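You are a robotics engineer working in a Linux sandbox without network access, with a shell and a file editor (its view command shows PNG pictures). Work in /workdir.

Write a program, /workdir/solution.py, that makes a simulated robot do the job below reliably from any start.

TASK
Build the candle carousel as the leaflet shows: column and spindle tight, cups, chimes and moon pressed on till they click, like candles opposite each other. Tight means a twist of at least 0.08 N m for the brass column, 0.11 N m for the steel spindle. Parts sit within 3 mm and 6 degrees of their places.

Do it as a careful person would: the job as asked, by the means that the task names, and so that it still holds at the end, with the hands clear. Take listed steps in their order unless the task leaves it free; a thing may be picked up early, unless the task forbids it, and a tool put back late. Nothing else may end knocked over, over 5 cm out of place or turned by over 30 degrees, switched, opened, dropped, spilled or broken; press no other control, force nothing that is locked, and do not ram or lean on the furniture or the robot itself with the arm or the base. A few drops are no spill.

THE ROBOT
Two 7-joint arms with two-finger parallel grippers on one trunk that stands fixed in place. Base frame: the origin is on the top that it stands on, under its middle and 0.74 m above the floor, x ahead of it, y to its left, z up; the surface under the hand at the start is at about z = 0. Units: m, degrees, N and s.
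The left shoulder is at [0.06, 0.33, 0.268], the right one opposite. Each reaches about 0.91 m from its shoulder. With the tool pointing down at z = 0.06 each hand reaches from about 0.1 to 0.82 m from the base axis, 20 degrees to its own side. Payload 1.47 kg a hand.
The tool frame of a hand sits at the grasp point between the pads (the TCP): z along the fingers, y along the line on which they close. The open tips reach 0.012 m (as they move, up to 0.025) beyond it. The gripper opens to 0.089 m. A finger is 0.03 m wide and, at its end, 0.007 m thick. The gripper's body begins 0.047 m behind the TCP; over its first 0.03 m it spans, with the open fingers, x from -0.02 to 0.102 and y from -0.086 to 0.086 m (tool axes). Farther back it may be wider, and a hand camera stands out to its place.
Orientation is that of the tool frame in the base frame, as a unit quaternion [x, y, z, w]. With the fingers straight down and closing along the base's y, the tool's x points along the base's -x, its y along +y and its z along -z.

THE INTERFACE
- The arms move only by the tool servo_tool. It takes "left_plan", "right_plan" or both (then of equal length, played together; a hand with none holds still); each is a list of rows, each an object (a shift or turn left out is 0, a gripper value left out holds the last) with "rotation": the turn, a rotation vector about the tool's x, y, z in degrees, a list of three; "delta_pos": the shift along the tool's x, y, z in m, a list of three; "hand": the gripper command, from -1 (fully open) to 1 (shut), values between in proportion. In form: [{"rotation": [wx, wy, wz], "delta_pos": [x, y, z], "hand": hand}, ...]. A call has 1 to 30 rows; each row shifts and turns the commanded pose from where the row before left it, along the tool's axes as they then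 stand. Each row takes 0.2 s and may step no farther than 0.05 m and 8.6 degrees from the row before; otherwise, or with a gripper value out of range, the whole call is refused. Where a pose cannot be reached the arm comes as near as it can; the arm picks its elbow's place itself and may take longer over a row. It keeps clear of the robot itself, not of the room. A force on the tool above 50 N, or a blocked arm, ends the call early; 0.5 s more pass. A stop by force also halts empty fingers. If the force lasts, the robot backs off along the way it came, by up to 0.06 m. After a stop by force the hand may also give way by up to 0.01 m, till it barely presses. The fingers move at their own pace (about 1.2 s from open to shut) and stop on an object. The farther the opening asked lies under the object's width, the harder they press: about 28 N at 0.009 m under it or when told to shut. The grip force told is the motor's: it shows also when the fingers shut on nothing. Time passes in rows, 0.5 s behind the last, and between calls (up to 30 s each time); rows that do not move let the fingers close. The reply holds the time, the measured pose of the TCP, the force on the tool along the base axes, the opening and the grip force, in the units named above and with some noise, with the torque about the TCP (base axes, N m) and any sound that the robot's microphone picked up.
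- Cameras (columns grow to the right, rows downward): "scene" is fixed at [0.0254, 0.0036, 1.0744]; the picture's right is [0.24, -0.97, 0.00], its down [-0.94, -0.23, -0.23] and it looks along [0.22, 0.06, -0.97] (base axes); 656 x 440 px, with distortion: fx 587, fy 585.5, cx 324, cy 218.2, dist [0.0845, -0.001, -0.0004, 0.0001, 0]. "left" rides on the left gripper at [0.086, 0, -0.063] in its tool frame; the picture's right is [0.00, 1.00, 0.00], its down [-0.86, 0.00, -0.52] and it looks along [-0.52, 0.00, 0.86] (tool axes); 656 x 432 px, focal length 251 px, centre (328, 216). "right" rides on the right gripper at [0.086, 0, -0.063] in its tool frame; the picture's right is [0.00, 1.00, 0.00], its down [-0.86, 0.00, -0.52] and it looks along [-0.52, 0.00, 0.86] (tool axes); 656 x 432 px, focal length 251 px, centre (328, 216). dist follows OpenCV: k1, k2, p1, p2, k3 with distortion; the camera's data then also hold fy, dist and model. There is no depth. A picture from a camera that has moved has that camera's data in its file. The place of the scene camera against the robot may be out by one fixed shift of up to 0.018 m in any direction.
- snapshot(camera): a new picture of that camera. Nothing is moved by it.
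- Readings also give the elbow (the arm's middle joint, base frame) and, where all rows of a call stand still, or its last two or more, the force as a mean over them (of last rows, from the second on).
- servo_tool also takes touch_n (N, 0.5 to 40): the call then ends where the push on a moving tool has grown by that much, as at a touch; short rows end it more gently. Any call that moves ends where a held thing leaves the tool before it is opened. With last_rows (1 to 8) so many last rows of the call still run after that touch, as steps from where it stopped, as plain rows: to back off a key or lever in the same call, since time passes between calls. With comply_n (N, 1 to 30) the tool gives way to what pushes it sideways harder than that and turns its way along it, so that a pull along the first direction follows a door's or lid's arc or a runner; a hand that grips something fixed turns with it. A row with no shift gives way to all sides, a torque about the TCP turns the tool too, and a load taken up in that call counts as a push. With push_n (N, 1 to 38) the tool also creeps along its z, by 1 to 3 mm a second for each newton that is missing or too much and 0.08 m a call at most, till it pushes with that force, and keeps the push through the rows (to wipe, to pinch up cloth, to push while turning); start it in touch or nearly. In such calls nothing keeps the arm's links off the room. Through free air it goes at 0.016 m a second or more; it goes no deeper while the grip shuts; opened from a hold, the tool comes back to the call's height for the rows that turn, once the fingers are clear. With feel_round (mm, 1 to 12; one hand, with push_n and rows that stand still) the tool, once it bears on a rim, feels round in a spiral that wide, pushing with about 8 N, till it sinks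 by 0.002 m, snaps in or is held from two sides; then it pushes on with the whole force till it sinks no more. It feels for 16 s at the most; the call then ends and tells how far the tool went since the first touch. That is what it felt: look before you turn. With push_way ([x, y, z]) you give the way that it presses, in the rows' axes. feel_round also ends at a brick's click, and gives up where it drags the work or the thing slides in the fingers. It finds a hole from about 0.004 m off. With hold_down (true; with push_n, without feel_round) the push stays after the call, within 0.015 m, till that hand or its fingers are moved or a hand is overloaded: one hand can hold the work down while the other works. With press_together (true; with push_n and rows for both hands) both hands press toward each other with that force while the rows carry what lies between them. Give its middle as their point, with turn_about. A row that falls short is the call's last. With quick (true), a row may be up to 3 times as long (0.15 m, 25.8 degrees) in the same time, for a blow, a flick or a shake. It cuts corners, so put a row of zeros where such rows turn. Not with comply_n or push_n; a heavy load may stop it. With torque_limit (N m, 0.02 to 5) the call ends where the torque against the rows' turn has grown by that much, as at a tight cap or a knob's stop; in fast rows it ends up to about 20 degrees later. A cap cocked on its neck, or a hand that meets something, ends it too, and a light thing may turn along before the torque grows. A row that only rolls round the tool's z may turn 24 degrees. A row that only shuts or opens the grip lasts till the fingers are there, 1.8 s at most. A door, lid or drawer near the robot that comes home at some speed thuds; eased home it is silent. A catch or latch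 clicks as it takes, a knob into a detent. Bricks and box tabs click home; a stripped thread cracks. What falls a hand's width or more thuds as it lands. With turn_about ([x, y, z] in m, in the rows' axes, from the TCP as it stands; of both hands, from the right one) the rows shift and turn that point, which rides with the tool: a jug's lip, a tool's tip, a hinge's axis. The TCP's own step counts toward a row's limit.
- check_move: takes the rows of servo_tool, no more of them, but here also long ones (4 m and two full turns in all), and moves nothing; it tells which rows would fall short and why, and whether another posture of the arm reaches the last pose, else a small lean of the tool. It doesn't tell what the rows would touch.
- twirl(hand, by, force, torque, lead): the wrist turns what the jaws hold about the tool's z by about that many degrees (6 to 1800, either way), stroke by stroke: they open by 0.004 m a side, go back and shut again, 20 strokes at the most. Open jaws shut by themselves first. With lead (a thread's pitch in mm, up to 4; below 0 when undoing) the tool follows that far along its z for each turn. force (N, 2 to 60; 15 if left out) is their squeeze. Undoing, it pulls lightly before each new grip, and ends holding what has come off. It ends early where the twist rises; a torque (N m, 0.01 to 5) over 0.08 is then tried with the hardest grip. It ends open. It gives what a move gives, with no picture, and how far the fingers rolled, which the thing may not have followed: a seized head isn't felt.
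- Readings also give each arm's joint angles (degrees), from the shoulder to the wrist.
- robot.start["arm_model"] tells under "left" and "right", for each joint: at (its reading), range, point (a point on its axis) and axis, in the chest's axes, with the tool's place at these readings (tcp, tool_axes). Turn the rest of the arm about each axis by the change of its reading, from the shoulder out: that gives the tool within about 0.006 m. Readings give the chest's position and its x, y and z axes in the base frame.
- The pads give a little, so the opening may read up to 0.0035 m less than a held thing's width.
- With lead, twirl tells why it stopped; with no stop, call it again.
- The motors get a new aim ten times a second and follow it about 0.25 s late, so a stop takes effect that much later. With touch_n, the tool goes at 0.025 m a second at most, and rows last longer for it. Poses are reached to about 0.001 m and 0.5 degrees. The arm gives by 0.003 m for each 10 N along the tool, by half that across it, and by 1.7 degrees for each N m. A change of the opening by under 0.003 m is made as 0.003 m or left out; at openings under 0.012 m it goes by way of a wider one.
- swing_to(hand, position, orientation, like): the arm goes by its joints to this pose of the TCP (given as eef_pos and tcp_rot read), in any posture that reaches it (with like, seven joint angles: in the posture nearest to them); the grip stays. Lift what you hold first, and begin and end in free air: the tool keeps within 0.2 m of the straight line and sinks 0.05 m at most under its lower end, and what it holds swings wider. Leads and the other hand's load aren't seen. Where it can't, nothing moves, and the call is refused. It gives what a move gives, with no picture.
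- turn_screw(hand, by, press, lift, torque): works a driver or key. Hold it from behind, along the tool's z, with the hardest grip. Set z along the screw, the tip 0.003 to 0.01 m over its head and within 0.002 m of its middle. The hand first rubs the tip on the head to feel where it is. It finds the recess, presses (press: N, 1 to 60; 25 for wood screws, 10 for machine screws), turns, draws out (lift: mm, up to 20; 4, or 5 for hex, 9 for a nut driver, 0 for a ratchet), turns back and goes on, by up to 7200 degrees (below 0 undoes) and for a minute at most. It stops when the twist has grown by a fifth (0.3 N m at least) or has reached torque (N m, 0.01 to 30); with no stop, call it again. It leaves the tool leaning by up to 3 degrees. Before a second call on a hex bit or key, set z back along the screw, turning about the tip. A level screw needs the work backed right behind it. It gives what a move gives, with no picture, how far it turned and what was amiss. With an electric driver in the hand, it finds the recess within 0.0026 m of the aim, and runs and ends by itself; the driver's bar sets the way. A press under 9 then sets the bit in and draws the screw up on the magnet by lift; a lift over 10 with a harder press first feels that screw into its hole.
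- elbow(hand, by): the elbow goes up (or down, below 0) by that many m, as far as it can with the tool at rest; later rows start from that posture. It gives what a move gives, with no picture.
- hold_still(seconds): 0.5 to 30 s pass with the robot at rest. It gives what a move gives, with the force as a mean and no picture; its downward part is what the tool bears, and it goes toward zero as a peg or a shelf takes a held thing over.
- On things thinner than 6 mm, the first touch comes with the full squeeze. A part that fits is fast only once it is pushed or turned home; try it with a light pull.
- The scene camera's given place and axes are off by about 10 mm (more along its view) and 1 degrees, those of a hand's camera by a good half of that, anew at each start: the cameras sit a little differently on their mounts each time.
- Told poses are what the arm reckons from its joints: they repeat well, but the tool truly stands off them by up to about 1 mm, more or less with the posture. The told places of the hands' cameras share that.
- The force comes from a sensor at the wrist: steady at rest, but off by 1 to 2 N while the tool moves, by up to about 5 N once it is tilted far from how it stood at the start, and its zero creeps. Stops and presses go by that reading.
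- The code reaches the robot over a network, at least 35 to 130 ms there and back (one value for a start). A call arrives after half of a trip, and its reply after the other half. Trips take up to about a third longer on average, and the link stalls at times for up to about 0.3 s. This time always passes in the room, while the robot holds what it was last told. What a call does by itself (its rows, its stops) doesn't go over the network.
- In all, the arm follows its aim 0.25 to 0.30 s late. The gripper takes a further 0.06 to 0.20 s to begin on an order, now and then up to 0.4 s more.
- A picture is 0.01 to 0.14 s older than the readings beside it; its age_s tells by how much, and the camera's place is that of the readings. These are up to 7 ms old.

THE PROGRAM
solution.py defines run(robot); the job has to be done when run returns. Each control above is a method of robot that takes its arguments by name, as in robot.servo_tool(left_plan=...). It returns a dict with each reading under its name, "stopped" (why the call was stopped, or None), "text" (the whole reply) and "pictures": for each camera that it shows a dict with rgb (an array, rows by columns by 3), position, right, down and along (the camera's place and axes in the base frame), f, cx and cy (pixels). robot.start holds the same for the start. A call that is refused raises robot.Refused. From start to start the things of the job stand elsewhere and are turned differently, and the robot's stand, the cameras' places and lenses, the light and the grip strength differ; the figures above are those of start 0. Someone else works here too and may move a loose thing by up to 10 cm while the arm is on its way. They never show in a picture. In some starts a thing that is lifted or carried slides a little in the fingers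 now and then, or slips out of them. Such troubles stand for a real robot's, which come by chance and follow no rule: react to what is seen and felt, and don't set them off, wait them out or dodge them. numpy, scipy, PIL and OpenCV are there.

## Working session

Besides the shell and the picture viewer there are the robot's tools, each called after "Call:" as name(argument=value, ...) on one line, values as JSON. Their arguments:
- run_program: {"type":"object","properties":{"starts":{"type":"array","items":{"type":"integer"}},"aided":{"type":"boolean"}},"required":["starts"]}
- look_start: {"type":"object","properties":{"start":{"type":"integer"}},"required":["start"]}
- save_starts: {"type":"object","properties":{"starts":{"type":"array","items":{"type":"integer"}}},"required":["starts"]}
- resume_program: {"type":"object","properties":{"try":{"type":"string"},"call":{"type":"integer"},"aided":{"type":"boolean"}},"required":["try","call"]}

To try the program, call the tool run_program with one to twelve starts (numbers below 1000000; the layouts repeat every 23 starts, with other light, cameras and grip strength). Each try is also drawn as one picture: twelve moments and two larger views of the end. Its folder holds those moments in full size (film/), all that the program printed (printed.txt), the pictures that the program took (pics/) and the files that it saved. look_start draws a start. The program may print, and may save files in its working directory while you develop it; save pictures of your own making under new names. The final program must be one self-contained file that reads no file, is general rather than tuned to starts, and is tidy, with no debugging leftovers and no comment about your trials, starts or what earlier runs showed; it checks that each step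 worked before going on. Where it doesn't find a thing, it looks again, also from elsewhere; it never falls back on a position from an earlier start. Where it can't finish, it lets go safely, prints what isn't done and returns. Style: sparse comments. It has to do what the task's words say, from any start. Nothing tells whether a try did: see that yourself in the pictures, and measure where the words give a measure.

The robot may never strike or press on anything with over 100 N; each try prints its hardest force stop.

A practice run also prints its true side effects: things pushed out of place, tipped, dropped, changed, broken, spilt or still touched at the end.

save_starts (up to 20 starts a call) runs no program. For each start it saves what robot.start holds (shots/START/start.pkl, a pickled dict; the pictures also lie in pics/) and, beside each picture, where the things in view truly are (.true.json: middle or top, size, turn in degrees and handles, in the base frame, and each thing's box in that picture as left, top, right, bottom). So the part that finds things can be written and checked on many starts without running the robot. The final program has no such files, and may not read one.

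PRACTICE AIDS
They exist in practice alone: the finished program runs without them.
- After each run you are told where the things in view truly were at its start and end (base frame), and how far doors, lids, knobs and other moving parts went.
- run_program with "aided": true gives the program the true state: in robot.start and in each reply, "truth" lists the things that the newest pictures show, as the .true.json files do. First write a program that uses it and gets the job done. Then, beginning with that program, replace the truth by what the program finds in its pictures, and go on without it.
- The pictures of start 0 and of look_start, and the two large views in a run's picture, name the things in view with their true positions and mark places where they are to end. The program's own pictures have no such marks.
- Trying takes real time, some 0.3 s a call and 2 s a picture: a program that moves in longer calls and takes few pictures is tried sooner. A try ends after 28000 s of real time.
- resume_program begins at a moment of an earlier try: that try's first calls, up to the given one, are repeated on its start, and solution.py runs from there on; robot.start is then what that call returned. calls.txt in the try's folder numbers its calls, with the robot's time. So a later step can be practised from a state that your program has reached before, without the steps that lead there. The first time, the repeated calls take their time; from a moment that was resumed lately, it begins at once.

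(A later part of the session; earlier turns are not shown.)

Call:
run_program(starts=[2,3,5,6,7,8,9,10,11,12,15,16], aided=true)

```text
start 2: the program ran to its end; ended at 1967 s after 1293 calls; force stops 0; side effects: none; picture: runs/029_start2/film.png
truly, at the start (base frame, m): carousel base middle [0.335, -0.08, 0.013], turned 13.0 degrees; purple spell candle middle [0.244, 0.282, 0.054], turned -87.0 degrees; white spell candle middle [0.314, 0.285, 0.054], turned -87.0 degrees; purple spell candle middle [0.384, 0.289, 0.054], turned -87.0 degrees; white spell candle middle [0.454, 0.292, 0.054], turned -87.0 degrees; bell bar middle [0.197, -0.24, 0.01], turned 64.0 degrees; rotor hub middle [0.402, -0.253, 0.035], turned 66.0 degrees; rotor vane middle [0.302, -0.423, 0.02], turned -90.0 degrees; rotor vane middle [0.36, -0.423, 0.02], turned -90.0 degrees; rotor vane middle [0.418, -0.423, 0.02], turned -90.0 degrees; rotor vane middle [0.476, -0.423, 0.02], turned -90.0 degrees; candle cup middle [0.248, 0.207, 0.032], turned -87.0 degrees; candle cup middle [0.318, 0.21, 0.032], turned -87.0 degrees; candle cup middle [0.388, 0.214, 0.032], turned -87.0 degrees; candle cup middle [0.458, 0.217, 0.032], turned -87.0 degrees; brass column middle [0.427, 0.136, 0.058], turned -87.0 degrees
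truly, at the end (base frame, m): carousel base middle [0.335, -0.08, 0.013], turned 13.0 degrees; purple spell candle middle [0.385, -0.111, 0.077], turned -62.0 degrees; white spell candle middle [0.305, -0.13, 0.077], turned -160.0 degrees; purple spell candle middle [0.286, -0.05, 0.077], turned 144.0 degrees; white spell candle middle [0.366, -0.031, 0.077], turned 3.0 degrees; bell bar middle [0.335, -0.08, 0.099], turned 104.0 degrees; rotor hub middle [0.335, -0.08, 0.175], turned 110.0 degrees; rotor vane middle [0.333, -0.027, 0.177], turned 92.0 degrees; rotor vane middle [0.368, -0.122, 0.177], turned -52.0 degrees; rotor vane middle [0.385, -0.062, 0.176], turned 20.0 degrees; rotor vane middle [0.284, -0.066, 0.178], turned 164.0 degrees; rotor vane middle [0.306, -0.125, 0.178], turned -124.0 degrees; candle cup middle [0.305, -0.13, 0.028], turned -167.0 degrees; candle cup middle [0.286, -0.05, 0.028], turned -170.0 degrees; candle cup middle [0.366, -0.031, 0.028], turned -38.0 degrees; candle cup middle [0.384, -0.111, 0.028], turned -18.0 degrees
Trouble: the right hand fell short of its aim.
Trouble: the right hand fell short of its aim.
Trouble: the chime slipped out of the fingers.
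Trouble: the chime isn't where it was.
Trouble: the cup slipped out of the fingers.
Trouble: the vane didn't go in.
Trouble: the vane slipped out of the fingers.
The carousel is built.
end: unfitted 0 calls 1288 t 1967 wall 2577 cpu 145

start 3: the program ran to its end; ended at 1029 s after 472 calls; force stops 0; side effects: none; picture: runs/029_start3/film.png
truly, at the start (base frame, m): carousel base middle [0.333, 0.035, 0.013], turned 100.0 degrees; purple spell candle middle [0.255, 0.366, 0.054], turned -90.0 degrees; white spell candle middle [0.325, 0.366, 0.054], turned -90.0 degrees; purple spell candle middle [0.395, 0.366, 0.054], turned -90.0 degrees; white spell candle middle [0.465, 0.366, 0.054], turned -90.0 degrees; bell bar middle [0.172, -0.204, 0.019], turned 149.0 degrees; rotor hub middle [0.416, -0.167, 0.035], turned 170.0 degrees; rotor vane middle [0.171, -0.332, 0.01], turned -139.0 degrees; rotor vane middle [0.3, -0.31, 0.02], turned -90.0 degrees; rotor vane middle [0.358, -0.309, 0.02], turned -90.0 degrees; rotor vane middle [0.416, -0.308, 0.02], turned -89.0 degrees; rotor vane middle [0.498, -0.32, 0.014], turned 127.0 degrees; candle cup middle [0.255, 0.291, 0.032], turned -90.0 degrees; candle cup middle [0.325, 0.291, 0.032], turned -90.0 degrees; candle cup middle [0.395, 0.291, 0.032], turned -90.0 degrees; candle cup middle [0.465, 0.291, 0.032], turned -90.0 degrees
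truly, at the end (base frame, m): carousel base middle [0.2, 0.081, 0.013], turned -54.0 degrees; purple spell candle middle [0.255, 0.366, 0.054], turned -90.0 degrees; white spell candle middle [0.325, 0.366, 0.054], turned -90.0 degrees; purple spell candle middle [0.395, 0.366, 0.054], turned -90.0 degrees; white spell candle middle [0.465, 0.366, 0.054], turned -90.0 degrees; bell bar middle [0.172, -0.204, 0.019], turned 149.0 degrees; rotor hub middle [0.416, -0.167, 0.035], turned 170.0 degrees; rotor vane middle [0.171, -0.332, 0.01], turned -139.0 degrees; rotor vane middle [0.3, -0.31, 0.02], turned -90.0 degrees; rotor vane middle [0.358, -0.309, 0.02], turned -90.0 degrees; rotor vane middle [0.416, -0.308, 0.02], turned -89.0 degrees; rotor vane middle [0.498, -0.32, 0.014], turned 127.0 degrees; candle cup middle [0.255, 0.291, 0.032], turned -90.0 degrees; candle cup middle [0.325, 0.291, 0.032], turned -90.0 degrees; candle cup middle [0.395, 0.291, 0.032], turned -90.0 degrees; candle cup middle [0.465, 0.291, 0.032], turned -90.0 degrees
Trouble: the column didn't go in.
Trouble: the column is caught.
Trouble: the column is caught.
Trouble: the column is caught.
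Trouble: the column is caught.
Trouble: the column is caught.
Trouble: the column is caught.
Trouble: the column is caught.
Trouble: the column is caught.
Not done: a column isn't fitted; a bar isn't fitted; a spindle isn't fitted; a chime isn't fitted; a chime isn't fitted; a cup isn't fitted; a cup isn't fitted; a cup isn't fitted; a cup isn't fitted; a purple candle isn't fitted; a purple candle isn't fitted; a white candle isn't fitted; a white candle isn't fitted; a hub isn't fitted; a vane isn't fitted; a vane isn't fitted; a vane isn't fitted; a vane isn't fitted; a vane isn't fitted; a moon isn't fitted.
end: unfitted 20 calls 472 t 1028 wall 1356 cpu 212

start 5: the program ran to its end; ended at 1920 s after 931 calls; force stops 0; side effects: none; picture: runs/029_start5/film.png
truly, at the start (base frame, m): carousel base middle [0.351, -0.058, 0.013], turned -169.0 degrees; purple spell candle middle [0.255, 0.266, 0.054], turned -90.0 degrees; white spell candle middle [0.325, 0.266, 0.054], turned -90.0 degrees; purple spell candle middle [0.395, 0.266, 0.054], turned -90.0 degrees; white spell candle middle [0.465, 0.266, 0.054], turned -90.0 degrees; bell bar middle [0.196, -0.278, 0.009], turned 86.0 degrees; rotor hub middle [0.411, -0.341, 0.035], turned 169.0 degrees; rotor vane middle [0.302, -0.423, 0.02], turned -90.0 degrees; rotor vane middle [0.36, -0.423, 0.02], turned -90.0 degrees; rotor vane middle [0.418, -0.423, 0.02], turned -90.0 degrees; rotor vane middle [0.437, -0.241, 0.014], turned -159.0 degrees; candle cup middle [0.255, 0.191, 0.032], turned -90.0 degrees; candle cup middle [0.325, 0.191, 0.032], turned -90.0 degrees; candle cup middle [0.395, 0.191, 0.032], turned -90.0 degrees; candle cup middle [0.465, 0.191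, 0.032], turned -90.0 degrees; brass column middle [0.43, 0.111, 0.058], turned -90.0 degrees
truly, at the end (base frame, m): carousel base middle [0.351, -0.058, 0.013], turned -169.0 degrees; purple spell candle middle [0.255, 0.266, 0.054], turned -90.0 degrees; white spell candle middle [0.325, 0.266, 0.054], turned -90.0 degrees; purple spell candle middle [0.395, 0.266, 0.054], turned -90.0 degrees; white spell candle middle [0.465, 0.266, 0.054], turned -90.0 degrees; bell bar middle [0.197, -0.291, 0.009], turned 80.0 degrees; rotor hub middle [0.411, -0.341, 0.035], turned 169.0 degrees; rotor vane middle [0.094, -0.447, 0.01], turned -65.0 degrees; rotor vane middle [0.302, -0.423, 0.02], turned -90.0 degrees; rotor vane middle [0.36, -0.423, 0.02], turned -90.0 degrees; rotor vane middle [0.418, -0.423, 0.02], turned -90.0 degrees; rotor vane middle [0.437, -0.241, 0.014], turned -159.0 degrees; candle cup middle [0.255, 0.191, 0.032], turned -90.0 degrees; candle cup middle [0.325, 0.191, 0.032], turned -90.0 degrees; candle cup middle [0.395, 0.191, 0.032], turned -90.0 degrees; candle cup middle [0.465, 0.191, 0.032], turned -90.0 degrees
Trouble: the bar doesn't come to lie well.
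Trouble: the bar doesn't come to lie well.
Trouble: the bar doesn't come to lie well.
Trouble: the bar doesn't come to lie well.
Trouble: the bar doesn't come to lie well.
Trouble: the bar doesn't come to lie well.
Trouble: the bar doesn't come to lie well.
Trouble: the bar doesn't come to lie well.
Trouble: the bar doesn't come to lie well.
Not done: a bar isn't fitted; a spindle isn't fitted; a chime isn't fitted; a chime isn't fitted; a cup isn't fitted; a cup isn't fitted; a cup isn't fitted; a cup isn't fitted; a purple candle isn't fitted; a purple candle isn't fitted; a white candle isn't fitted; a white candle isn't fitted; a hub isn't fitted; a vane isn't fitted; a vane isn't fitted; a vane isn't fitted; a vane isn't fitted; a vane isn't fitted; a moon isn't fitted.
end: unfitted 19 calls 930 t 1920 wall 2097 cpu 281

start 6: the program ran to its end; ended at 1607 s after 1046 calls; force stops 0; side effects: none; picture: runs/029_start6/film.png
truly, at the start (base frame, m): carousel base middle [0.336, 0.032, 0.013], turned 53.0 degrees; purple spell candle middle [0.248, 0.372, 0.054], turned -90.0 degrees; white spell candle middle [0.318, 0.371, 0.054], turned -90.0 degrees; purple spell candle middle [0.388, 0.371, 0.054], turned -90.0 degrees; white spell candle middle [0.458, 0.37, 0.054], turned -90.0 degrees; bell bar middle [0.25, -0.199, 0.028], turned -90.0 degrees; rotor hub middle [0.447, -0.123, 0.027], turned -130.0 degrees; rotor vane middle [0.101, -0.246, 0.01], turned -15.0 degrees; rotor vane middle [0.246, -0.352, 0.018], turned 108.0 degrees; rotor vane middle [0.36, -0.323, 0.02], turned -90.0 degrees; rotor vane middle [0.418, -0.323, 0.02], turned -90.0 degrees; rotor vane middle [0.476, -0.323, 0.02], turned -90.0 degrees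; candle cup middle [0.247, 0.297, 0.032], turned -90.0 degrees; candle cup middle [0.317, 0.296, 0.032], turned -90.0 degrees; candle cup middle [0.387, 0.296, 0.032], turned -90.0 degrees; candle cup middle [0.457, 0.295, 0.032], turned -90.0 degrees
truly, at the end (base frame, m): carousel base middle [0.334, 0.031, 0.013], turned 52.0 degrees; purple spell candle middle [0.277, 0.025, 0.077], turned -10.0 degrees; white spell candle middle [0.327, 0.089, 0.077], turned -152.0 degrees; purple spell candle middle [0.392, 0.038, 0.077], turned -153.0 degrees; white spell candle middle [0.341, -0.026, 0.077], turned -147.0 degrees; bell bar middle [0.335, 0.031, 0.099], turned -36.0 degrees; rotor hub middle [0.334, 0.032, 0.175], turned -137.0 degrees; rotor vane middle [0.386, 0.021, 0.178], turned -11.0 degrees; rotor vane middle [0.286, 0.009, 0.177], turned -155.0 degrees; rotor vane middle [0.341, -0.021, 0.178], turned -83.0 degrees; rotor vane middle [0.298, 0.071, 0.176], turned 133.0 degrees; rotor vane middle [0.36, 0.078, 0.177], turned 61.0 degrees; candle cup middle [0.392, 0.039, 0.028], turned 56.0 degrees; candle cup middle [0.277, 0.024, 0.028], turned 164.0 degrees; candle cup middle [0.327, 0.089, 0.028], turned 19.0 degrees; candle cup middle [0.341, -0.026, 0.028], turned -97.0 degrees
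The carousel is built.
end: unfitted 0 calls 1040 t 1607 wall 2196 cpu 158

start 7: the program ran to its end; ended at 1813 s after 1133 calls; force stops 0; side effects: none; picture: runs/029_start7/film.png
truly, at the start (base frame, m): carousel base middle [0.287, 0.082, 0.013], turned -94.0 degrees; white spell candle middle [0.275, 0.416, 0.054], turned -90.0 degrees; purple spell candle middle [0.345, 0.416, 0.054], turned -90.0 degrees; white spell candle middle [0.415, 0.416, 0.054], turned -90.0 degrees; bell bar middle [0.179, -0.079, 0.024], turned -54.0 degrees; rotor hub middle [0.363, -0.153, 0.035], turned 157.0 degrees; rotor vane middle [0.064, -0.195, 0.01], turned 70.0 degrees; rotor vane middle [0.176, -0.184, 0.014], turned -2.0 degrees; rotor vane middle [0.31, -0.273, 0.02], turned -90.0 degrees; rotor vane middle [0.368, -0.273, 0.02], turned -90.0 degrees; rotor vane middle [0.426, -0.273, 0.02], turned -90.0 degrees; candle cup middle [0.205, 0.341, 0.032], turned -90.0 degrees; candle cup middle [0.275, 0.341, 0.032], turned -90.0 degrees; candle cup middle [0.345, 0.341, 0.032], turned -90.0 degrees; candle cup middle [0.415, 0.341, 0.032], turned -90.0 degrees; brass column middle [0.38, 0.261, 0.058], turned -90.0 degrees
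truly, at the end (base frame, m): carousel base middle [0.287, 0.082, 0.013], turned -94.0 degrees; purple spell candle middle [0.325, 0.039, 0.077], turned -139.0 degrees; white spell candle middle [0.331, 0.12, 0.077], turned -18.0 degrees; purple spell candle middle [0.249, 0.126, 0.077], turned 38.0 degrees; white spell candle middle [0.243, 0.045, 0.077], turned -160.0 degrees; bell bar middle [0.287, 0.082, 0.099], turned -94.0 degrees; rotor hub middle [0.287, 0.082, 0.175], turned 169.0 degrees; rotor vane middle [0.248, 0.046, 0.176], turned -137.0 degrees; rotor vane middle [0.34, 0.088, 0.178], turned 7.0 degrees; rotor vane middle [0.31, 0.033, 0.176], turned -65.0 degrees; rotor vane middle [0.298, 0.134, 0.179], turned 79.0 degrees; rotor vane middle [0.241, 0.108, 0.178], turned 151.0 degrees; candle cup middle [0.331, 0.12, 0.028], turned -117.0 degrees; candle cup middle [0.243, 0.045, 0.028], turned -116.0 degrees; candle cup middle [0.325, 0.038, 0.028], turned -152.0 degrees; candle cup middle [0.249, 0.126, 0.028], turned 21.0 degrees
The carousel is built.
end: unfitted 0 calls 1119 t 1813 wall 2533 cpu 193

start 8: the program ran to its end; ended at 1772 s after 1162 calls; force stops 0; side effects: none; picture: runs/029_start8/film.png
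truly, at the start (base frame, m): carousel base middle [0.288, -0.128, 0.013], turned 89.0 degrees; purple spell candle middle [0.255, 0.266, 0.054], turned -90.0 degrees; white spell candle middle [0.325, 0.266, 0.054], turned -90.0 degrees; purple spell candle middle [0.395, 0.266, 0.054], turned -90.0 degrees; white spell candle middle [0.465, 0.266, 0.054], turned -90.0 degrees; bell bar middle [0.217, -0.325, 0.028], turned -115.0 degrees; rotor hub middle [0.389, -0.263, 0.035], turned 54.0 degrees; rotor vane middle [0.244, -0.423, 0.02], turned -90.0 degrees; rotor vane middle [0.119, -0.431, 0.01], turned -173.0 degrees; rotor vane middle [0.36, -0.423, 0.02], turned -90.0 degrees; rotor vane middle [0.418, -0.423, 0.02], turned -90.0 degrees; rotor vane middle [0.476, -0.423, 0.02], turned -90.0 degrees; candle cup middle [0.255, 0.191, 0.032], turned -90.0 degrees; candle cup middle [0.325, 0.191, 0.032], turned -90.0 degrees; candle cup middle [0.395, 0.191, 0.032], turned -90.0 degrees; candle cup middle [0.465, 0.191, 0.032], turned -90.0 degrees
truly, at the end (base frame, m): carousel base middle [0.288, -0.128, 0.013], turned 89.0 degrees; purple spell candle middle [0.248, -0.086, 0.077], turned 162.0 degrees; white spell candle middle [0.33, -0.088, 0.077], turned -94.0 degrees; purple spell candle middle [0.328, -0.17, 0.077], turned 21.0 degrees; white spell candle middle [0.246, -0.168, 0.077], turned -166.0 degrees; bell bar middle [0.288, -0.128, 0.099], turned -91.0 degrees; rotor hub middle [0.288, -0.128, 0.175], turned 66.0 degrees; rotor vane middle [0.324, -0.089, 0.177], turned 48.0 degrees; rotor vane middle [0.283, -0.181, 0.177], turned -96.0 degrees; rotor vane middle [0.262, -0.082, 0.178], turned 120.0 degrees; rotor vane middle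 [0.236, -0.139, 0.178], turned -168.0 degrees; rotor vane middle [0.337, -0.15, 0.177], turned -24.0 degrees; candle cup middle [0.248, -0.086, 0.028], turned 176.0 degrees; candle cup middle [0.33, -0.088, 0.028], turned 5.0 degrees; candle cup middle [0.328, -0.17, 0.028], turned -168.0 degrees; candle cup middle [0.246, -0.168, 0.028], turned -147.0 degrees
The carousel is built.
end: unfitted 0 calls 1152 t 1772 wall 2425 cpu 176

start 9: the program ran to its end; ended at 1598 s after 1025 calls; force stops 0; side effects: none; picture: runs/029_start9/film.png
truly, at the start (base frame, m): carousel base middle [0.319, 0.023, 0.013], turned -144.0 degrees; purple spell candle middle [0.255, 0.366, 0.054], turned -90.0 degrees; white spell candle middle [0.325, 0.366, 0.054], turned -90.0 degrees; purple spell candle middle [0.395, 0.366, 0.054], turned -90.0 degrees; white spell candle middle [0.465, 0.366, 0.054], turned -90.0 degrees; bell bar middle [0.175, -0.2, 0.01], turned 133.0 degrees; rotor hub middle [0.421, -0.198, 0.035], turned -104.0 degrees; rotor vane middle [0.244, -0.323, 0.02], turned -90.0 degrees; rotor vane middle [0.302, -0.323, 0.02], turned -90.0 degrees; rotor vane middle [0.36, -0.323, 0.02], turned -90.0 degrees; rotor vane middle [0.418, -0.323, 0.02], turned -90.0 degrees; rotor vane middle [0.495, -0.374, 0.014], turned 84.0 degrees; candle cup middle [0.255, 0.291, 0.032], turned -90.0 degrees; candle cup middle [0.325, 0.291, 0.032], turned -90.0 degrees; candle cup middle [0.395, 0.291, 0.032], turned -90.0 degrees; candle cup middle [0.465, 0.291, 0.032], turned -90.0 degrees
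truly, at the end (base frame, m): carousel base middle [0.319, 0.023, 0.013], turned -144.0 degrees; purple spell candle middle [0.262, 0.033, 0.077], turned 161.0 degrees; white spell candle middle [0.329, 0.081, 0.077], turned -149.0 degrees; purple spell candle middle [0.377, 0.014, 0.077], turned 12.0 degrees; white spell candle middle [0.31, -0.034, 0.077], turned -76.0 degrees; bell bar middle [0.319, 0.023, 0.099], turned 128.0 degrees; rotor hub middle [0.319, 0.023, 0.175], turned -95.0 degrees; rotor vane middle [0.308, 0.075, 0.179], turned 103.0 degrees; rotor vane middle [0.359, -0.012, 0.176], turned -41.0 degrees; rotor vane middle [0.298, -0.026, 0.176], turned -113.0 degrees; rotor vane middle [0.365, 0.05, 0.178], turned 31.0 degrees; rotor vane middle [0.266, 0.028, 0.178], turned 175.0 degrees; candle cup middle [0.31, -0.034, 0.028], turned -107.0 degrees; candle cup middle [0.328, 0.081, 0.028], turned 0.0 degrees; candle cup middle [0.262, 0.033, 0.028], turned -130.0 degrees; candle cup middle [0.376, 0.014, 0.028], turned 0.0 degrees
Trouble: the right hand found no way aside.
The carousel is built.
end: unfitted 0 calls 1023 t 1598 wall 2174 cpu 143

start 10: the program ran to its end; ended at 1554 s after 1031 calls; force stops 0; side effects: none; picture: runs/029_start10/film.png
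truly, at the start (base frame, m): carousel base middle [0.303, -0.074, 0.013], turned 148.0 degrees; purple spell candle middle [0.25, 0.271, 0.054], turned -90.0 degrees; white spell candle middle [0.32, 0.271, 0.054], turned -90.0 degrees; purple spell candle middle [0.39, 0.271, 0.054], turned -90.0 degrees; white spell candle middle [0.46, 0.271, 0.054], turned -90.0 degrees; bell bar middle [0.219, -0.285, 0.028], turned 135.0 degrees; rotor hub middle [0.465, -0.244, 0.035], turned -72.0 degrees; rotor vane middle [0.299, -0.484, 0.013], turned -2.0 degrees; rotor vane middle [0.36, -0.423, 0.02], turned -90.0 degrees; rotor vane middle [0.418, -0.423, 0.02], turned -90.0 degrees; rotor vane middle [0.508, -0.391, 0.014], turned 98.0 degrees; candle cup middle [0.25, 0.196, 0.032], turned -90.0 degrees; candle cup middle [0.32, 0.196, 0.032], turned -90.0 degrees; candle cup middle [0.39, 0.196, 0.032], turned -90.0 degrees; candle cup middle [0.46, 0.196, 0.032], turned -90.0 degrees; brass column middle [0.426, 0.116, 0.058], turned -90.0 degrees
truly, at the end (base frame, m): carousel base middle [0.303, -0.073, 0.013], turned 148.0 degrees; purple spell candle middle [0.247, -0.087, 0.077], turned 171.0 degrees; white spell candle middle [0.29, -0.017, 0.077], turned -145.0 degrees; purple spell candle middle [0.36, -0.06, 0.077], turned -11.0 degrees; white spell candle middle [0.316, -0.13, 0.077], turned -168.0 degrees; bell bar middle [0.303, -0.073, 0.099], turned 150.0 degrees; rotor hub middle [0.303, -0.073, 0.175], turned -55.0 degrees; rotor vane middle [0.261, -0.041, 0.18], turned 143.0 degrees; rotor vane middle [0.26, -0.104, 0.179], turned -145.0 degrees; rotor vane middle [0.357, -0.074, 0.175], turned -1.0 degrees; rotor vane middle [0.319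, -0.124, 0.176], turned -73.0 degrees; rotor vane middle [0.321, -0.023, 0.177], turned 71.0 degrees; candle cup middle [0.289, -0.017, 0.028], turned 23.0 degrees; candle cup middle [0.316, -0.129, 0.028], turned -105.0 degrees; candle cup middle [0.246, -0.087, 0.028], turned 175.0 degrees; candle cup middle [0.359, -0.06, 0.028], turned 35.0 degrees
Trouble: the chime isn't where it was.
The carousel is built.
end: unfitted 0 calls 1024 t 1554 wall 2059 cpu 90

start 11: the program ran to its end; ended at 1529 s after 1013 calls; force stops 0; side effects: none; picture: runs/029_start11/film.png
truly, at the start (base frame, m): carousel base middle [0.334, 0.047, 0.013], turned -5.0 degrees; white spell candle middle [0.325, 0.366, 0.054], turned -90.0 degrees; purple spell candle middle [0.395, 0.366, 0.054], turned -90.0 degrees; white spell candle middle [0.465, 0.366, 0.054], turned -90.0 degrees; bell bar middle [0.176, -0.206, 0.01], turned -111.0 degrees; rotor hub middle [0.455, -0.164, 0.035], turned -38.0 degrees; rotor vane middle [0.238, -0.365, 0.018], turned 43.0 degrees; rotor vane middle [0.302, -0.323, 0.02], turned -90.0 degrees; rotor vane middle [0.36, -0.323, 0.02], turned -90.0 degrees; rotor vane middle [0.418, -0.323, 0.02], turned -90.0 degrees; rotor vane middle [0.483, -0.283, 0.018], turned 140.0 degrees; candle cup middle [0.255, 0.291, 0.032], turned -90.0 degrees; candle cup middle [0.325, 0.291, 0.032], turned -90.0 degrees; candle cup middle [0.395, 0.291, 0.032], turned -90.0 degrees; candle cup middle [0.465, 0.291, 0.032], turned -90.0 degrees; brass column middle [0.43, 0.211, 0.058], turned -90.0 degrees
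truly, at the end (base frame, m): carousel base middle [0.334, 0.047, 0.013], turned -5.0 degrees; purple spell candle middle [0.297, 0.092, 0.077], turned 163.0 degrees; white spell candle middle [0.289, 0.01, 0.077], turned -166.0 degrees; purple spell candle middle [0.371, 0.003, 0.077], turned -133.0 degrees; white spell candle middle [0.378, 0.084, 0.077], turned -14.0 degrees; bell bar middle [0.334, 0.048, 0.099], turned -95.0 degrees; rotor hub middle [0.334, 0.048, 0.175], turned -53.0 degrees; rotor vane middle [0.387, 0.049, 0.177], turned 1.0 degrees; rotor vane middle [0.29, 0.078, 0.178], turned 145.0 degrees; rotor vane middle [0.352, -0.003, 0.178], turned -71.0 degrees; rotor vane middle [0.349, 0.099, 0.177], turned 73.0 degrees; rotor vane middle [0.292, 0.015, 0.178], turned -143.0 degrees; candle cup middle [0.378, 0.085, 0.028], turned 29.0 degrees; candle cup middle [0.289, 0.01, 0.028], turned 174.0 degrees; candle cup middle [0.371, 0.003, 0.028], turned -165.0 degrees; candle cup middle [0.297, 0.092, 0.028], turned -171.0 degrees
The carousel is built.
end: unfitted 0 calls 1011 t 1528 wall 1990 cpu 101

start 12: the program ran to its end; ended at 1765 s after 1165 calls; force stops 0; side effects: none; picture: runs/029_start12/film.png
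truly, at the start (base frame, m): carousel base middle [0.322, -0.081, 0.013], turned 179.0 degrees; purple spell candle middle [0.251, 0.256, 0.054], turned -90.0 degrees; white spell candle middle [0.321, 0.256, 0.054], turned -90.0 degrees; purple spell candle middle [0.391, 0.256, 0.054], turned -90.0 degrees; white spell candle middle [0.461, 0.256, 0.054], turned -90.0 degrees; bell bar middle [0.162, -0.281, 0.01], turned -78.0 degrees; rotor hub middle [0.389, -0.243, 0.035], turned -140.0 degrees; rotor vane middle [0.17, -0.47, 0.01], turned 56.0 degrees; rotor vane middle [0.302, -0.423, 0.02], turned -90.0 degrees; rotor vane middle [0.36, -0.423, 0.02], turned -90.0 degrees; rotor vane middle [0.418, -0.423, 0.02], turned -90.0 degrees; rotor vane middle [0.494, -0.344, 0.014], turned 139.0 degrees; candle cup middle [0.251, 0.181, 0.032], turned -90.0 degrees; candle cup middle [0.321, 0.181, 0.032], turned -90.0 degrees; candle cup middle [0.391, 0.181, 0.032], turned -90.0 degrees; candle cup middle [0.461, 0.181, 0.032], turned -90.0 degrees
truly, at the end (base frame, m): carousel base middle [0.322, -0.081, 0.013], turned 179.0 degrees; purple spell candle middle [0.281, -0.121, 0.077], turned -163.0 degrees; white spell candle middle [0.363, -0.123, 0.077], turned -179.0 degrees; purple spell candle middle [0.364, -0.04, 0.077], turned -3.0 degrees; white spell candle middle [0.282, -0.04, 0.077], turned -147.0 degrees; bell bar middle [0.322, -0.081, 0.099], turned -1.0 degrees; rotor hub middle [0.322, -0.081, 0.175], turned -124.0 degrees; rotor vane middle [0.337, -0.03, 0.179], turned 74.0 degrees; rotor vane middle [0.341, -0.131, 0.176], turned -70.0 degrees; rotor vane middle [0.278, -0.052, 0.179], turned 146.0 degrees; rotor vane middle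 [0.376, -0.079, 0.176], turned 2.0 degrees; rotor vane middle [0.281, -0.114, 0.177], turned -142.0 degrees; candle cup middle [0.363, -0.123, 0.028], turned 149.0 degrees; candle cup middle [0.281, -0.121, 0.028], turned -64.0 degrees; candle cup middle [0.282, -0.039, 0.028], turned -122.0 degrees; candle cup middle [0.364, -0.041, 0.028], turned -22.0 degrees
Trouble: the bar isn't where it was.
Trouble: the chime slipped out of the fingers.
Trouble: the cup slipped out of the fingers.
Trouble: the fingers closed to 8 mm, not on the vane.
The carousel is built.
end: unfitted 0 calls 1163 t 1765 wall 2371 cpu 152

start 15: the program ran to its end; ended at 1671 s after 1047 calls; force stops 0; side effects: none; picture: runs/029_start15/film.png
truly, at the start (base frame, m): carousel base middle [0.31, 0.022, 0.013], turned -155.0 degrees; purple spell candle middle [0.255, 0.366, 0.054], turned -90.0 degrees; white spell candle middle [0.325, 0.366, 0.054], turned -90.0 degrees; purple spell candle middle [0.395, 0.366, 0.054], turned -90.0 degrees; white spell candle middle [0.465, 0.366, 0.054], turned -90.0 degrees; bell bar middle [0.159, -0.161, 0.01], turned -61.0 degrees; rotor hub middle [0.401, -0.233, 0.035], turned -103.0 degrees; rotor vane middle [0.197, -0.347, 0.01], turned 80.0 degrees; rotor vane middle [0.301, -0.34, 0.02], turned -90.0 degrees; rotor vane middle [0.359, -0.34, 0.02], turned -90.0 degrees; rotor vane middle [0.417, -0.339, 0.02], turned -90.0 degrees; rotor vane middle [0.481, -0.309, 0.018], turned 172.0 degrees; candle cup middle [0.255, 0.291, 0.032], turned -90.0 degrees; candle cup middle [0.325, 0.291, 0.032], turned -90.0 degrees; candle cup middle [0.395, 0.291, 0.032], turned -90.0 degrees; candle cup middle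 [0.465, 0.291, 0.032], turned -90.0 degrees
truly, at the end (base frame, m): carousel base middle [0.31, 0.022, 0.013], turned -155.0 degrees; purple spell candle middle [0.33, 0.076, 0.077], turned -41.0 degrees; white spell candle middle [0.365, 0.001, 0.077], turned -163.0 degrees; purple spell candle middle [0.29, -0.033, 0.077], turned 172.0 degrees; white spell candle middle [0.256, 0.041, 0.077], turned 161.0 degrees; bell bar middle [0.31, 0.022, 0.099], turned -155.0 degrees; rotor hub middle [0.31, 0.021, 0.175], turned -104.0 degrees; rotor vane middle [0.282, -0.024, 0.175], turned -122.0 degrees; rotor vane middle [0.306, 0.074, 0.18], turned 94.0 degrees; rotor vane middle [0.359, 0.041, 0.178], turned 22.0 degrees; rotor vane middle [0.345, -0.019, 0.175], turned -50.0 degrees; rotor vane middle [0.258, 0.034, 0.178], turned 166.0 degrees; candle cup middle [0.29, -0.033, 0.028], turned -28.0 degrees; candle cup middle [0.33, 0.076, 0.028], turned 106.0 degrees; candle cup middle [0.364, 0.002, 0.028], turned -66.0 degrees; candle cup middle [0.256, 0.042, 0.028], turned -12.0 degrees
Trouble: the chime didn't click.
The carousel is built.
end: unfitted 0 calls 1042 t 1671 wall 2258 cpu 135

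start 16: the program ran to its end; ended at 2071 s after 1357 calls; force stops 0; side effects: none; picture: runs/029_start16/film.png
truly, at the start (base frame, m): carousel base middle [0.353, 0.087, 0.013], turned -102.0 degrees; purple spell candle middle [0.197, 0.433, 0.054], turned -90.0 degrees; white spell candle middle [0.267, 0.433, 0.054], turned -90.0 degrees; purple spell candle middle [0.337, 0.434, 0.054], turned -90.0 degrees; white spell candle middle [0.407, 0.434, 0.054], turned -90.0 degrees; bell bar middle [0.178, -0.112, 0.028], turned -159.0 degrees; rotor hub middle [0.333, -0.073, 0.024], turned -71.0 degrees; rotor vane middle [0.028, -0.177, 0.01], turned 86.0 degrees; rotor vane middle [0.186, -0.311, 0.019], turned 139.0 degrees; rotor vane middle [0.31, -0.273, 0.02], turned -90.0 degrees; rotor vane middle [0.368, -0.273, 0.02], turned -90.0 degrees; rotor vane middle [0.426, -0.273, 0.02], turned -90.0 degrees; candle cup middle [0.198, 0.358, 0.032], turned -90.0 degrees; candle cup middle [0.268, 0.358, 0.032], turned -90.0 degrees; candle cup middle [0.338, 0.359, 0.032], turned -90.0 degrees; candle cup middle [0.408, 0.359, 0.032], turned -90.0 degrees
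truly, at the end (base frame, m): carousel base middle [0.353, 0.087, 0.013], turned -102.0 degrees; purple spell candle middle [0.401, 0.119, 0.077], turned -66.0 degrees; white spell candle middle [0.384, 0.038, 0.077], turned -160.0 degrees; purple spell candle middle [0.304, 0.055, 0.077], turned 43.0 degrees; white spell candle middle [0.321, 0.135, 0.077], turned -136.0 degrees; bell bar middle [0.352, 0.087, 0.099], turned 170.0 degrees; rotor hub middle [0.353, 0.087, 0.175], turned -65.0 degrees; rotor vane middle [0.405, 0.077, 0.176], turned -11.0 degrees; rotor vane middle [0.305, 0.064, 0.179], turned -155.0 degrees; rotor vane middle [0.379, 0.133, 0.177], turned 61.0 degrees; rotor vane middle [0.36, 0.034, 0.177], turned -83.0 degrees; rotor vane middle [0.316, 0.126, 0.179], turned 133.0 degrees; candle cup middle [0.384, 0.038, 0.028], turned 148.0 degrees; candle cup middle [0.321, 0.135, 0.028], turned 7.0 degrees; candle cup middle [0.304, 0.055, 0.028], turned -174.0 degrees; candle cup middle [0.401, 0.118, 0.028], turned 8.0 degrees
Trouble: the vane didn't go in.
Trouble: the vane didn't go in.
Trouble: the fingers closed to 8 mm, not on the vane.
The carousel is built.
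end: unfitted 0 calls 1351 t 2071 wall 2980 cpu 162
```

```bash
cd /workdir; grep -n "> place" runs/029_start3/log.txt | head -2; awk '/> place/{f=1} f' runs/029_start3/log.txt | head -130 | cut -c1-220
```

```text
128:#82 t174 > place left
#82 t174 > place left
#82 t174 > bring left
#83 t176   . swing l [333.4  35.4 202.1] F [ 0.5  0.  -2.1] Mz 0.01 o 18.0 q [  74  -12  -26  133   -7   58 -117] off 2
#84 t176   . snap left
#84 t176 > check_carousel
#84 t176 < check_carousel True [332.8 35.1 -0.1] y9.8 t0.0 0.93/1.00 
#85 t178   . servo l [333.1  35.1 117.7] F [ 0.1  0.  -1.7] Mz 0.01 o 18.0 
#86 t180   . servo l [332.3  35.  107.5] F [ 0.4 -0.2 -1.7] Mz 0.00 o 18.0 
#87 t183   . swing r [332.8 -59.7 174.8] F [1.1 1.1 1.2] Mz 0.13 o 88.7 q [ 21 -20   3 159  81  50  52] off 2
#88 t184   . servo r [332.6 -60.5 126.8] F [0.9 1.3 0.9] Mz 0.10 o 88.7 
#89 t184   . snap right
#90 t184   . snap left
#90 t184 > follow_slide left
#90 t184 < follow_slide 2 views slid [0.2 -0.0 -0.5 | -0.0 -0.2 -0.1] 
#90 t184 > measure left base
#90 t184 < measure 0.87 slid [0.3 1.3 -1.2 | 0.5 -0.3 -0.0] host [333.2 35.0 -0.2] y9.8 t0.1 0.84 
#90 t184 > insert left base
#91 t185   . servo l [332.5  35.  105. ] F [ 0.4 -0.1 -1.7] Mz 0.00 o 18.0 
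#92 t187   . servo l [332.5  34.8  95.1] F [ 0.5 -0.5 -3.1] Mz 0.00 o 18.0  !! stopped in row 8 (left hand): TOUCH; 
#92 t187 < insert True left [-0.1 -0.2  4.1] 
#92 t187 > bites left
#93 t188   . servo r [331.9 -60.2 174.8] F [1.4 1.2 1.2] Mz 0.16 o 88.7 
#94 t191   . swing r [ 299.9 -320.8  300. ] F [ 0.8 -0.4 -0.5] Mz -0.03 o 88.7 q [ -6 -49   5 144   4  85 147] off 1
#95 t192   . servo l [332.5  34.8  95.1] F [ 0.5 -0.3 -3.4] Mz 0.01 o 18.0 
#96 t200   . servo l [333.1  35.4  96.1] F [ 0.  -0.5 -0.4] Mz -0.12 o 18.0 
#97 t201   . servo l [332.7  35.9  96.1] F [-0.6  0.7  0.3] Mz -0.14 o 18.0 
#98 t202   . servo l [332.7  35.9  96.1] F [-0.5  1.   2.1] Mz -0.09 o 18.0 
#99 t209   . servo l [332.1  34.5  95.4] F [ 0.1 -2.4  2.2] Mz 0.00 o 18.0 
#100 t210   . servo l [332.3  35.2  95.3] F [-3.1 -0.3  4.1] Mz 0.02 o 18.0 
#101 t212   . servo l [332.2  35.2  95.3] F [-0.8 -3.3 -2.9] Mz 0.00 o 18.0 
#102 t214   . servo l [331.5  36.9 104.1] F [  0.1   0.5 -17.7] Mz 0.00 o 18.0 
#103 t215   . servo l [331.9  36.3 104.6] F [  1.    0.1 -17.5] Mz 0.00 o 18.0 
#103 t215 < bites False 
#104 t218   . swing r [415.3 -11.6 175.2] F [0.  1.  0.3] Mz 0.10 o 88.7 q [24 30 -2 95 41 96 40] off 1
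#105 t219   . servo r [415.1 -12.1 126.3] F [0.4 0.8 0.5] Mz 0.10 o 88.7 
#106 t219   . snap right
#107 t219   . snap left
#107 t219 > follow_slide left
#107 t219 < follow_slide 2 views slid [0.3 1.3 -1.2 | 0.5 -0.3 -0.0] 
#107 t219 > measure left base
#107 t219 < measure 0.84 slid [0.0 2.5 -2.6 | 0.9 -0.0 0.1] host [334.1 35.3 0.2] y9.8 t0.1 0.44 
#107 t219 > insert left base
#108 t220   . servo l [331.9  36.4 100.7] F [  0.4   0.2 -17.7] Mz 0.00 o 18.0 
#109 t223   . servo l [332.5  36.3  95.5] F [  1.   -0.1 -15.2] Mz 0.01 o 18.0  !! stopped in row 11 (left hand): TOUCH; 
#109 t223 < insert True left [-0.3  1.1  2.5] 
#109 t223 > bites left
#110 t224   . servo r [414.5 -12.3 175.1] F [0.3 1.  0.2] Mz 0.10 o 88.7 
#111 t227   . swing r [ 299.9 -320.6  300. ] F [ 0.1 -0.3 -0.3] Mz -0.02 o 88.7 q [ -6 -49   5 144   4  85 148] off 1
#112 t229   . servo l [332.7  35.   96.7] F [  0.2   0.1 -16.9] Mz -0.01 o 18.0 
#113 t236   . servo l [334.8  36.4  96.3] F [  0.9  -0.6 -17.5] Mz 0.00 o 18.0 
#114 t237   . servo l [333.8  36.2  97.1] F [  0.7   0.  -17.3] Mz -0.01 o 18.0 
#115 t238   . servo l [334.1  36.6  95.8] F [  0.4   0.2 -17.4] Mz 0.00 o 18.0 
#116 t245   . servo l [333.   34.4  95.6] F [  0.6   0.2 -16.9] Mz 0.00 o 18.0 
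#117 t246   . servo l [333.5  35.5  95.6] F [  0.4   0.4 -16.7] Mz -0.01 o 18.0 
#118 t248   . servo l [333.   35.7  97.4] F [  0.4   0.1 -17.3] Mz 0.00 o 18.0 
#119 t249   . servo l [333.2  35.2 111.2] F [  0.5   0.2 -17.2] Mz -0.01 o 18.0 
#120 t251   . servo l [332.4  35.  111.5] F [  0.4   0.2 -17.1] Mz -0.01 o 18.0 
#120 t251 < bites False 
#121 t254   . swing r [334.2 -59.4 174.7] F [1.2 1.2 1.4] Mz 0.13 o 88.7 q [ 21 -20   3 159  81  50  52] off 2
#122 t255   . servo r [334.2 -60.1 126.6] F [1.4 1.4 1.4] Mz 0.16 o 88.7 
#123 t255   . snap right
#124 t255   . snap left
#124 t255 > follow_slide left
#124 t255 < follow_slide 2 views slid [0.0 2.5 -2.6 | 0.9 -0.0 0.1] 
#124 t255 > measure left base
#124 t255 < measure 0.86 slid [0.0 2.4 -2.6 | 1.1 0.0 0.2] host [333.9 34.7 0.2] y9.8 t0.1 0.41 
#124 t255 > insert left base
#125 t256   . servo l [332.9  35.2 106.9] F [  0.5   0.4 -17.4] Mz 0.00 o 18.0 
#126 t259   . servo l [332.9  34.5  95.4] F [  1.3  -0.5 -15.5] Mz 0.00 o 18.0  !! stopped in row 11 (left hand): TOUCH; 
#126 t259 < insert True left [ 0.1 -0.6  2.3] 
#126 t259 > bites left
#127 t260   . servo r [333.9 -60.  174.5] F [1.4 0.6 1.4] Mz 0.15 o 88.7 
#128 t263   . swing r [ 300.  -320.3  299.9] F [ 0.1 -0.2 -0.2] Mz -0.02 o 88.7 q [ -5 -49   5 144   4  85 148] off 1
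#129 t264   . servo l [333.2  34.5  95.5] F [  0.2   0.1 -16.9] Mz 0.00 o 18.0 
#130 t270   . servo l [334.7  34.9  96.3] F [ -1.2   0.4 -14. ] Mz 0.01 o 18.0 
#131 t272   . servo l [334.9  35.6  96.2] F [  1.    0.8 -15.4] Mz -0.01 o 18.0 
#132 t273   . servo l [334.6  35.6  96.2] F [  1.    1.6 -14.9] Mz 0.02 o 18.0 
#133 t279   . servo l [333.3  34.8  95.7] F [ -1.3   1.4 -13.6] Mz 0.02 o 18.0 
#134 t281   . servo l [333.7  35.2  95.4] F [  0.2   1.4 -14.1] Mz -0.02 o 18.0 
#135 t283   . servo l [333.2  35.2  96.4] F [  0.3   0.3 -17.2] Mz 0.00 o 18.0 
#136 t284   . servo l [333.2  35.4 110.4] F [  0.3   0.2 -17.4] Mz 0.00 o 18.0 
#137 t286   . servo l [332.9  35.8 110.3] F [  0.6   0.5 -17.1] Mz 0.00 o 18.0 
#137 t286 < bites False 
#138 t289   . swing r [415.7 -12.4 175.1] F [0.5 0.9 0.5] Mz 0.10 o 88.7 q [24 29 -2 96 41 96 40] off 1
#139 t290   . servo r [415.9 -12.6 126.4] F [0.2 0.6 0.6] Mz 0.07 o 88.7 
#140 t290   . snap right
#141 t290   . snap left
#141 t290 > follow_slide left
#141 t290 < follow_slide 2 views slid [0.0 2.4 -2.6 | 1.1 0.0 0.2] 
#141 t290 > measure left base
#141 t290 < measure 0.83 slid [-0.0 2.4 -2.8 | 1.1 0.1 0.3] host [333.6 34.2 0.2] y9.8 t0.1 0.42 
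#141 t290 > insert left base
#142 t291   . servo l [333.1  34.5 106.2] F [  0.5   0.4 -17.4] Mz 0.00 o 18.0 
#143 t294   . servo l [333.5  33.9  95.6] F [  1.2  -0.6 -15.4] Mz -0.01 o 18.0  !! stopped in row 9 (left hand): TOUCH; 
#143 t294 < insert True left [ 0.6 -0.6  2.3] 
#143 t294 > bites left
#144 t295   . servo r [416.1 -12.8 175.3] F [0.7 0.8 0.7] Mz 0.09 o 88.7 
#145 t298   . swing r [ 300.  -319.8  300.1] F [ 0.3 -0.1 -0.1] Mz -0.02 o 88.7 q [ -5 -49   5 144   4  85 148] off 1
#146 t299   . servo l [333.4  35.2  95.5] F [  0.4   0.3 -17. ] Mz 0.00 o 18.0 
#147 t306   . servo l [334.5  35.   96.1] F [  0.9   0.7 -16.5] Mz 0.02 o 18.0 
#148 t307   . servo l [333.8  34.8  96. ] F [  0.8   0.7 -16.6] Mz 0.02 o 18.0 
#149 t308   . servo l [334.   34.8  96. ] F [ -0.8   0.9 -14.2] Mz -0.01 o 18.0 
#150 t314   . servo l [333.8  34.4  95.5] F [  1.6   0.9 -15.5] Mz -0.03 o 18.0 
#151 t316   . servo l [333.5  34.7  95.3] F [ -0.3   0.4 -14.6] Mz 0.01 o 18.0 
#152 t318   . servo l [333.5  35.1  96.7] F [  0.4   0.3 -17. ] Mz -0.01 o 18.0 
#153 t319   . servo l [333.   34.9 110.3] F [  0.2   0.5 -17.2] Mz -0.01 o 18.0 
#154 t321   . servo l [333.3  34.5 110.3] F [  0.5   0.4 -17.1] Mz -0.01 o 18.0 
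#154 t321 < bites False 
#154 t321 < place TROUBLE the column didn't go in
#154 t321 PRINT Trouble: the column didn't go in.
#154 t321 > recover
#155 t323   . servo l [332.9  34.4 202.3] F [  0.4   0.2 -17.2] Mz -0.01 o 18.0 
#155 t323 > set_down left
#156 t324   . swing l [199.4  99.6 204.5] F [  0.2  -0.2 -16.8] Mz -0.02 o 18.0 q [  53  -40    5  155    4   66 -116] off 1
#157 t329   . servo l [199.6 100.5 110.7] F [  0.4   0.6 -15.9] Mz 0.01 o 18.0  !! stopped in row 21 (left hand): TOUCH; 
#158 t330   . servo l [199.5 100.5 203.7] F [  0.5   0.4 -17.3] Mz -0.01 o 18.0 
#159 t333   . swing l [199.8  99.3 203.9] F [  0.4   0.1 -17. ] Mz -0.01 o 18.0 q [ 18 -51  35 154  28  72 -49] off 0
#160 t338   . servo l [200.   98.2 108.4] F [  1.    0.  -16.8] Mz -0.01 o 17.7  !! stopped in row 22 (left hand): TOUCH; 
#161 t340   . servo l [200.1  99.4 203. ] F [  0.7   0.5 -17.3] Mz 0.00 o 17.7 
#162 t344   . swing l [199.7 100.7 204.2] F [  0.8   0.2 -16.9] Mz -0.01 o 17.7 q [ 16 -49  36 153  28  73 132] off 1
#163 t349   . servo l [200.   99.3 107. ] F [  0.7  -1.  -15.2] Mz -0.03 o 17.7  !! stopped in row 22 (left hand): TOUCH; 
#164 t350   . servo l [200.1 101.  202.3] F [  0.9  -0.2 -17. ] Mz 0.00 o 17.7 
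#165 t352   . swing l [200.5  99.7 203.6] F [  0.8   0.4 -16.9] Mz 0.00 o 17.7 q [ 65 -40  -5 155  -5  65  73] off 0
#166 t357   . servo l [200.4 100.8 112.5] F [  0.5   0.6 -15.7] Mz 0.02 o 17.7  !! stopped in row 21 (left hand): TOUCH; 
#167 t359   . servo l [200.8  99.6 203.8] F [  0.5   0.3 -17. ] Mz -0.01 o 17.7 
#168 t365   . swing l [458.6  99.9 204.5] F [  0.7   0.2 -17. ] Mz -0.01 o 17.7 q [  35    0   -5  120    1   60 -142] off 5
#169 t370   . servo l [458.7 100.1 114.7] F [  0.5   0.2 -16.4] Mz 0.00 o 17.7  !! stopped in row 20 (left hand): TOUCH; 
#170 t371   . servo l [458.4  99.9 203.4] F [  0.8   0.  -16.6] Mz -0.01 o 17.7 
#171 t374   . swing l [459.6  98.6 204.4] F [  0.8   0.2 -17.2] Mz -0.01 o 17.7 q [ 32   0  -2 122   1  58 -52] off 2
#172 t379   . servo l [459.8  99.3 113.3] F [  1.    0.  -16.5] Mz -0.02 o 17.7  !! stopped in row 20 (left hand): TOUCH; 
```

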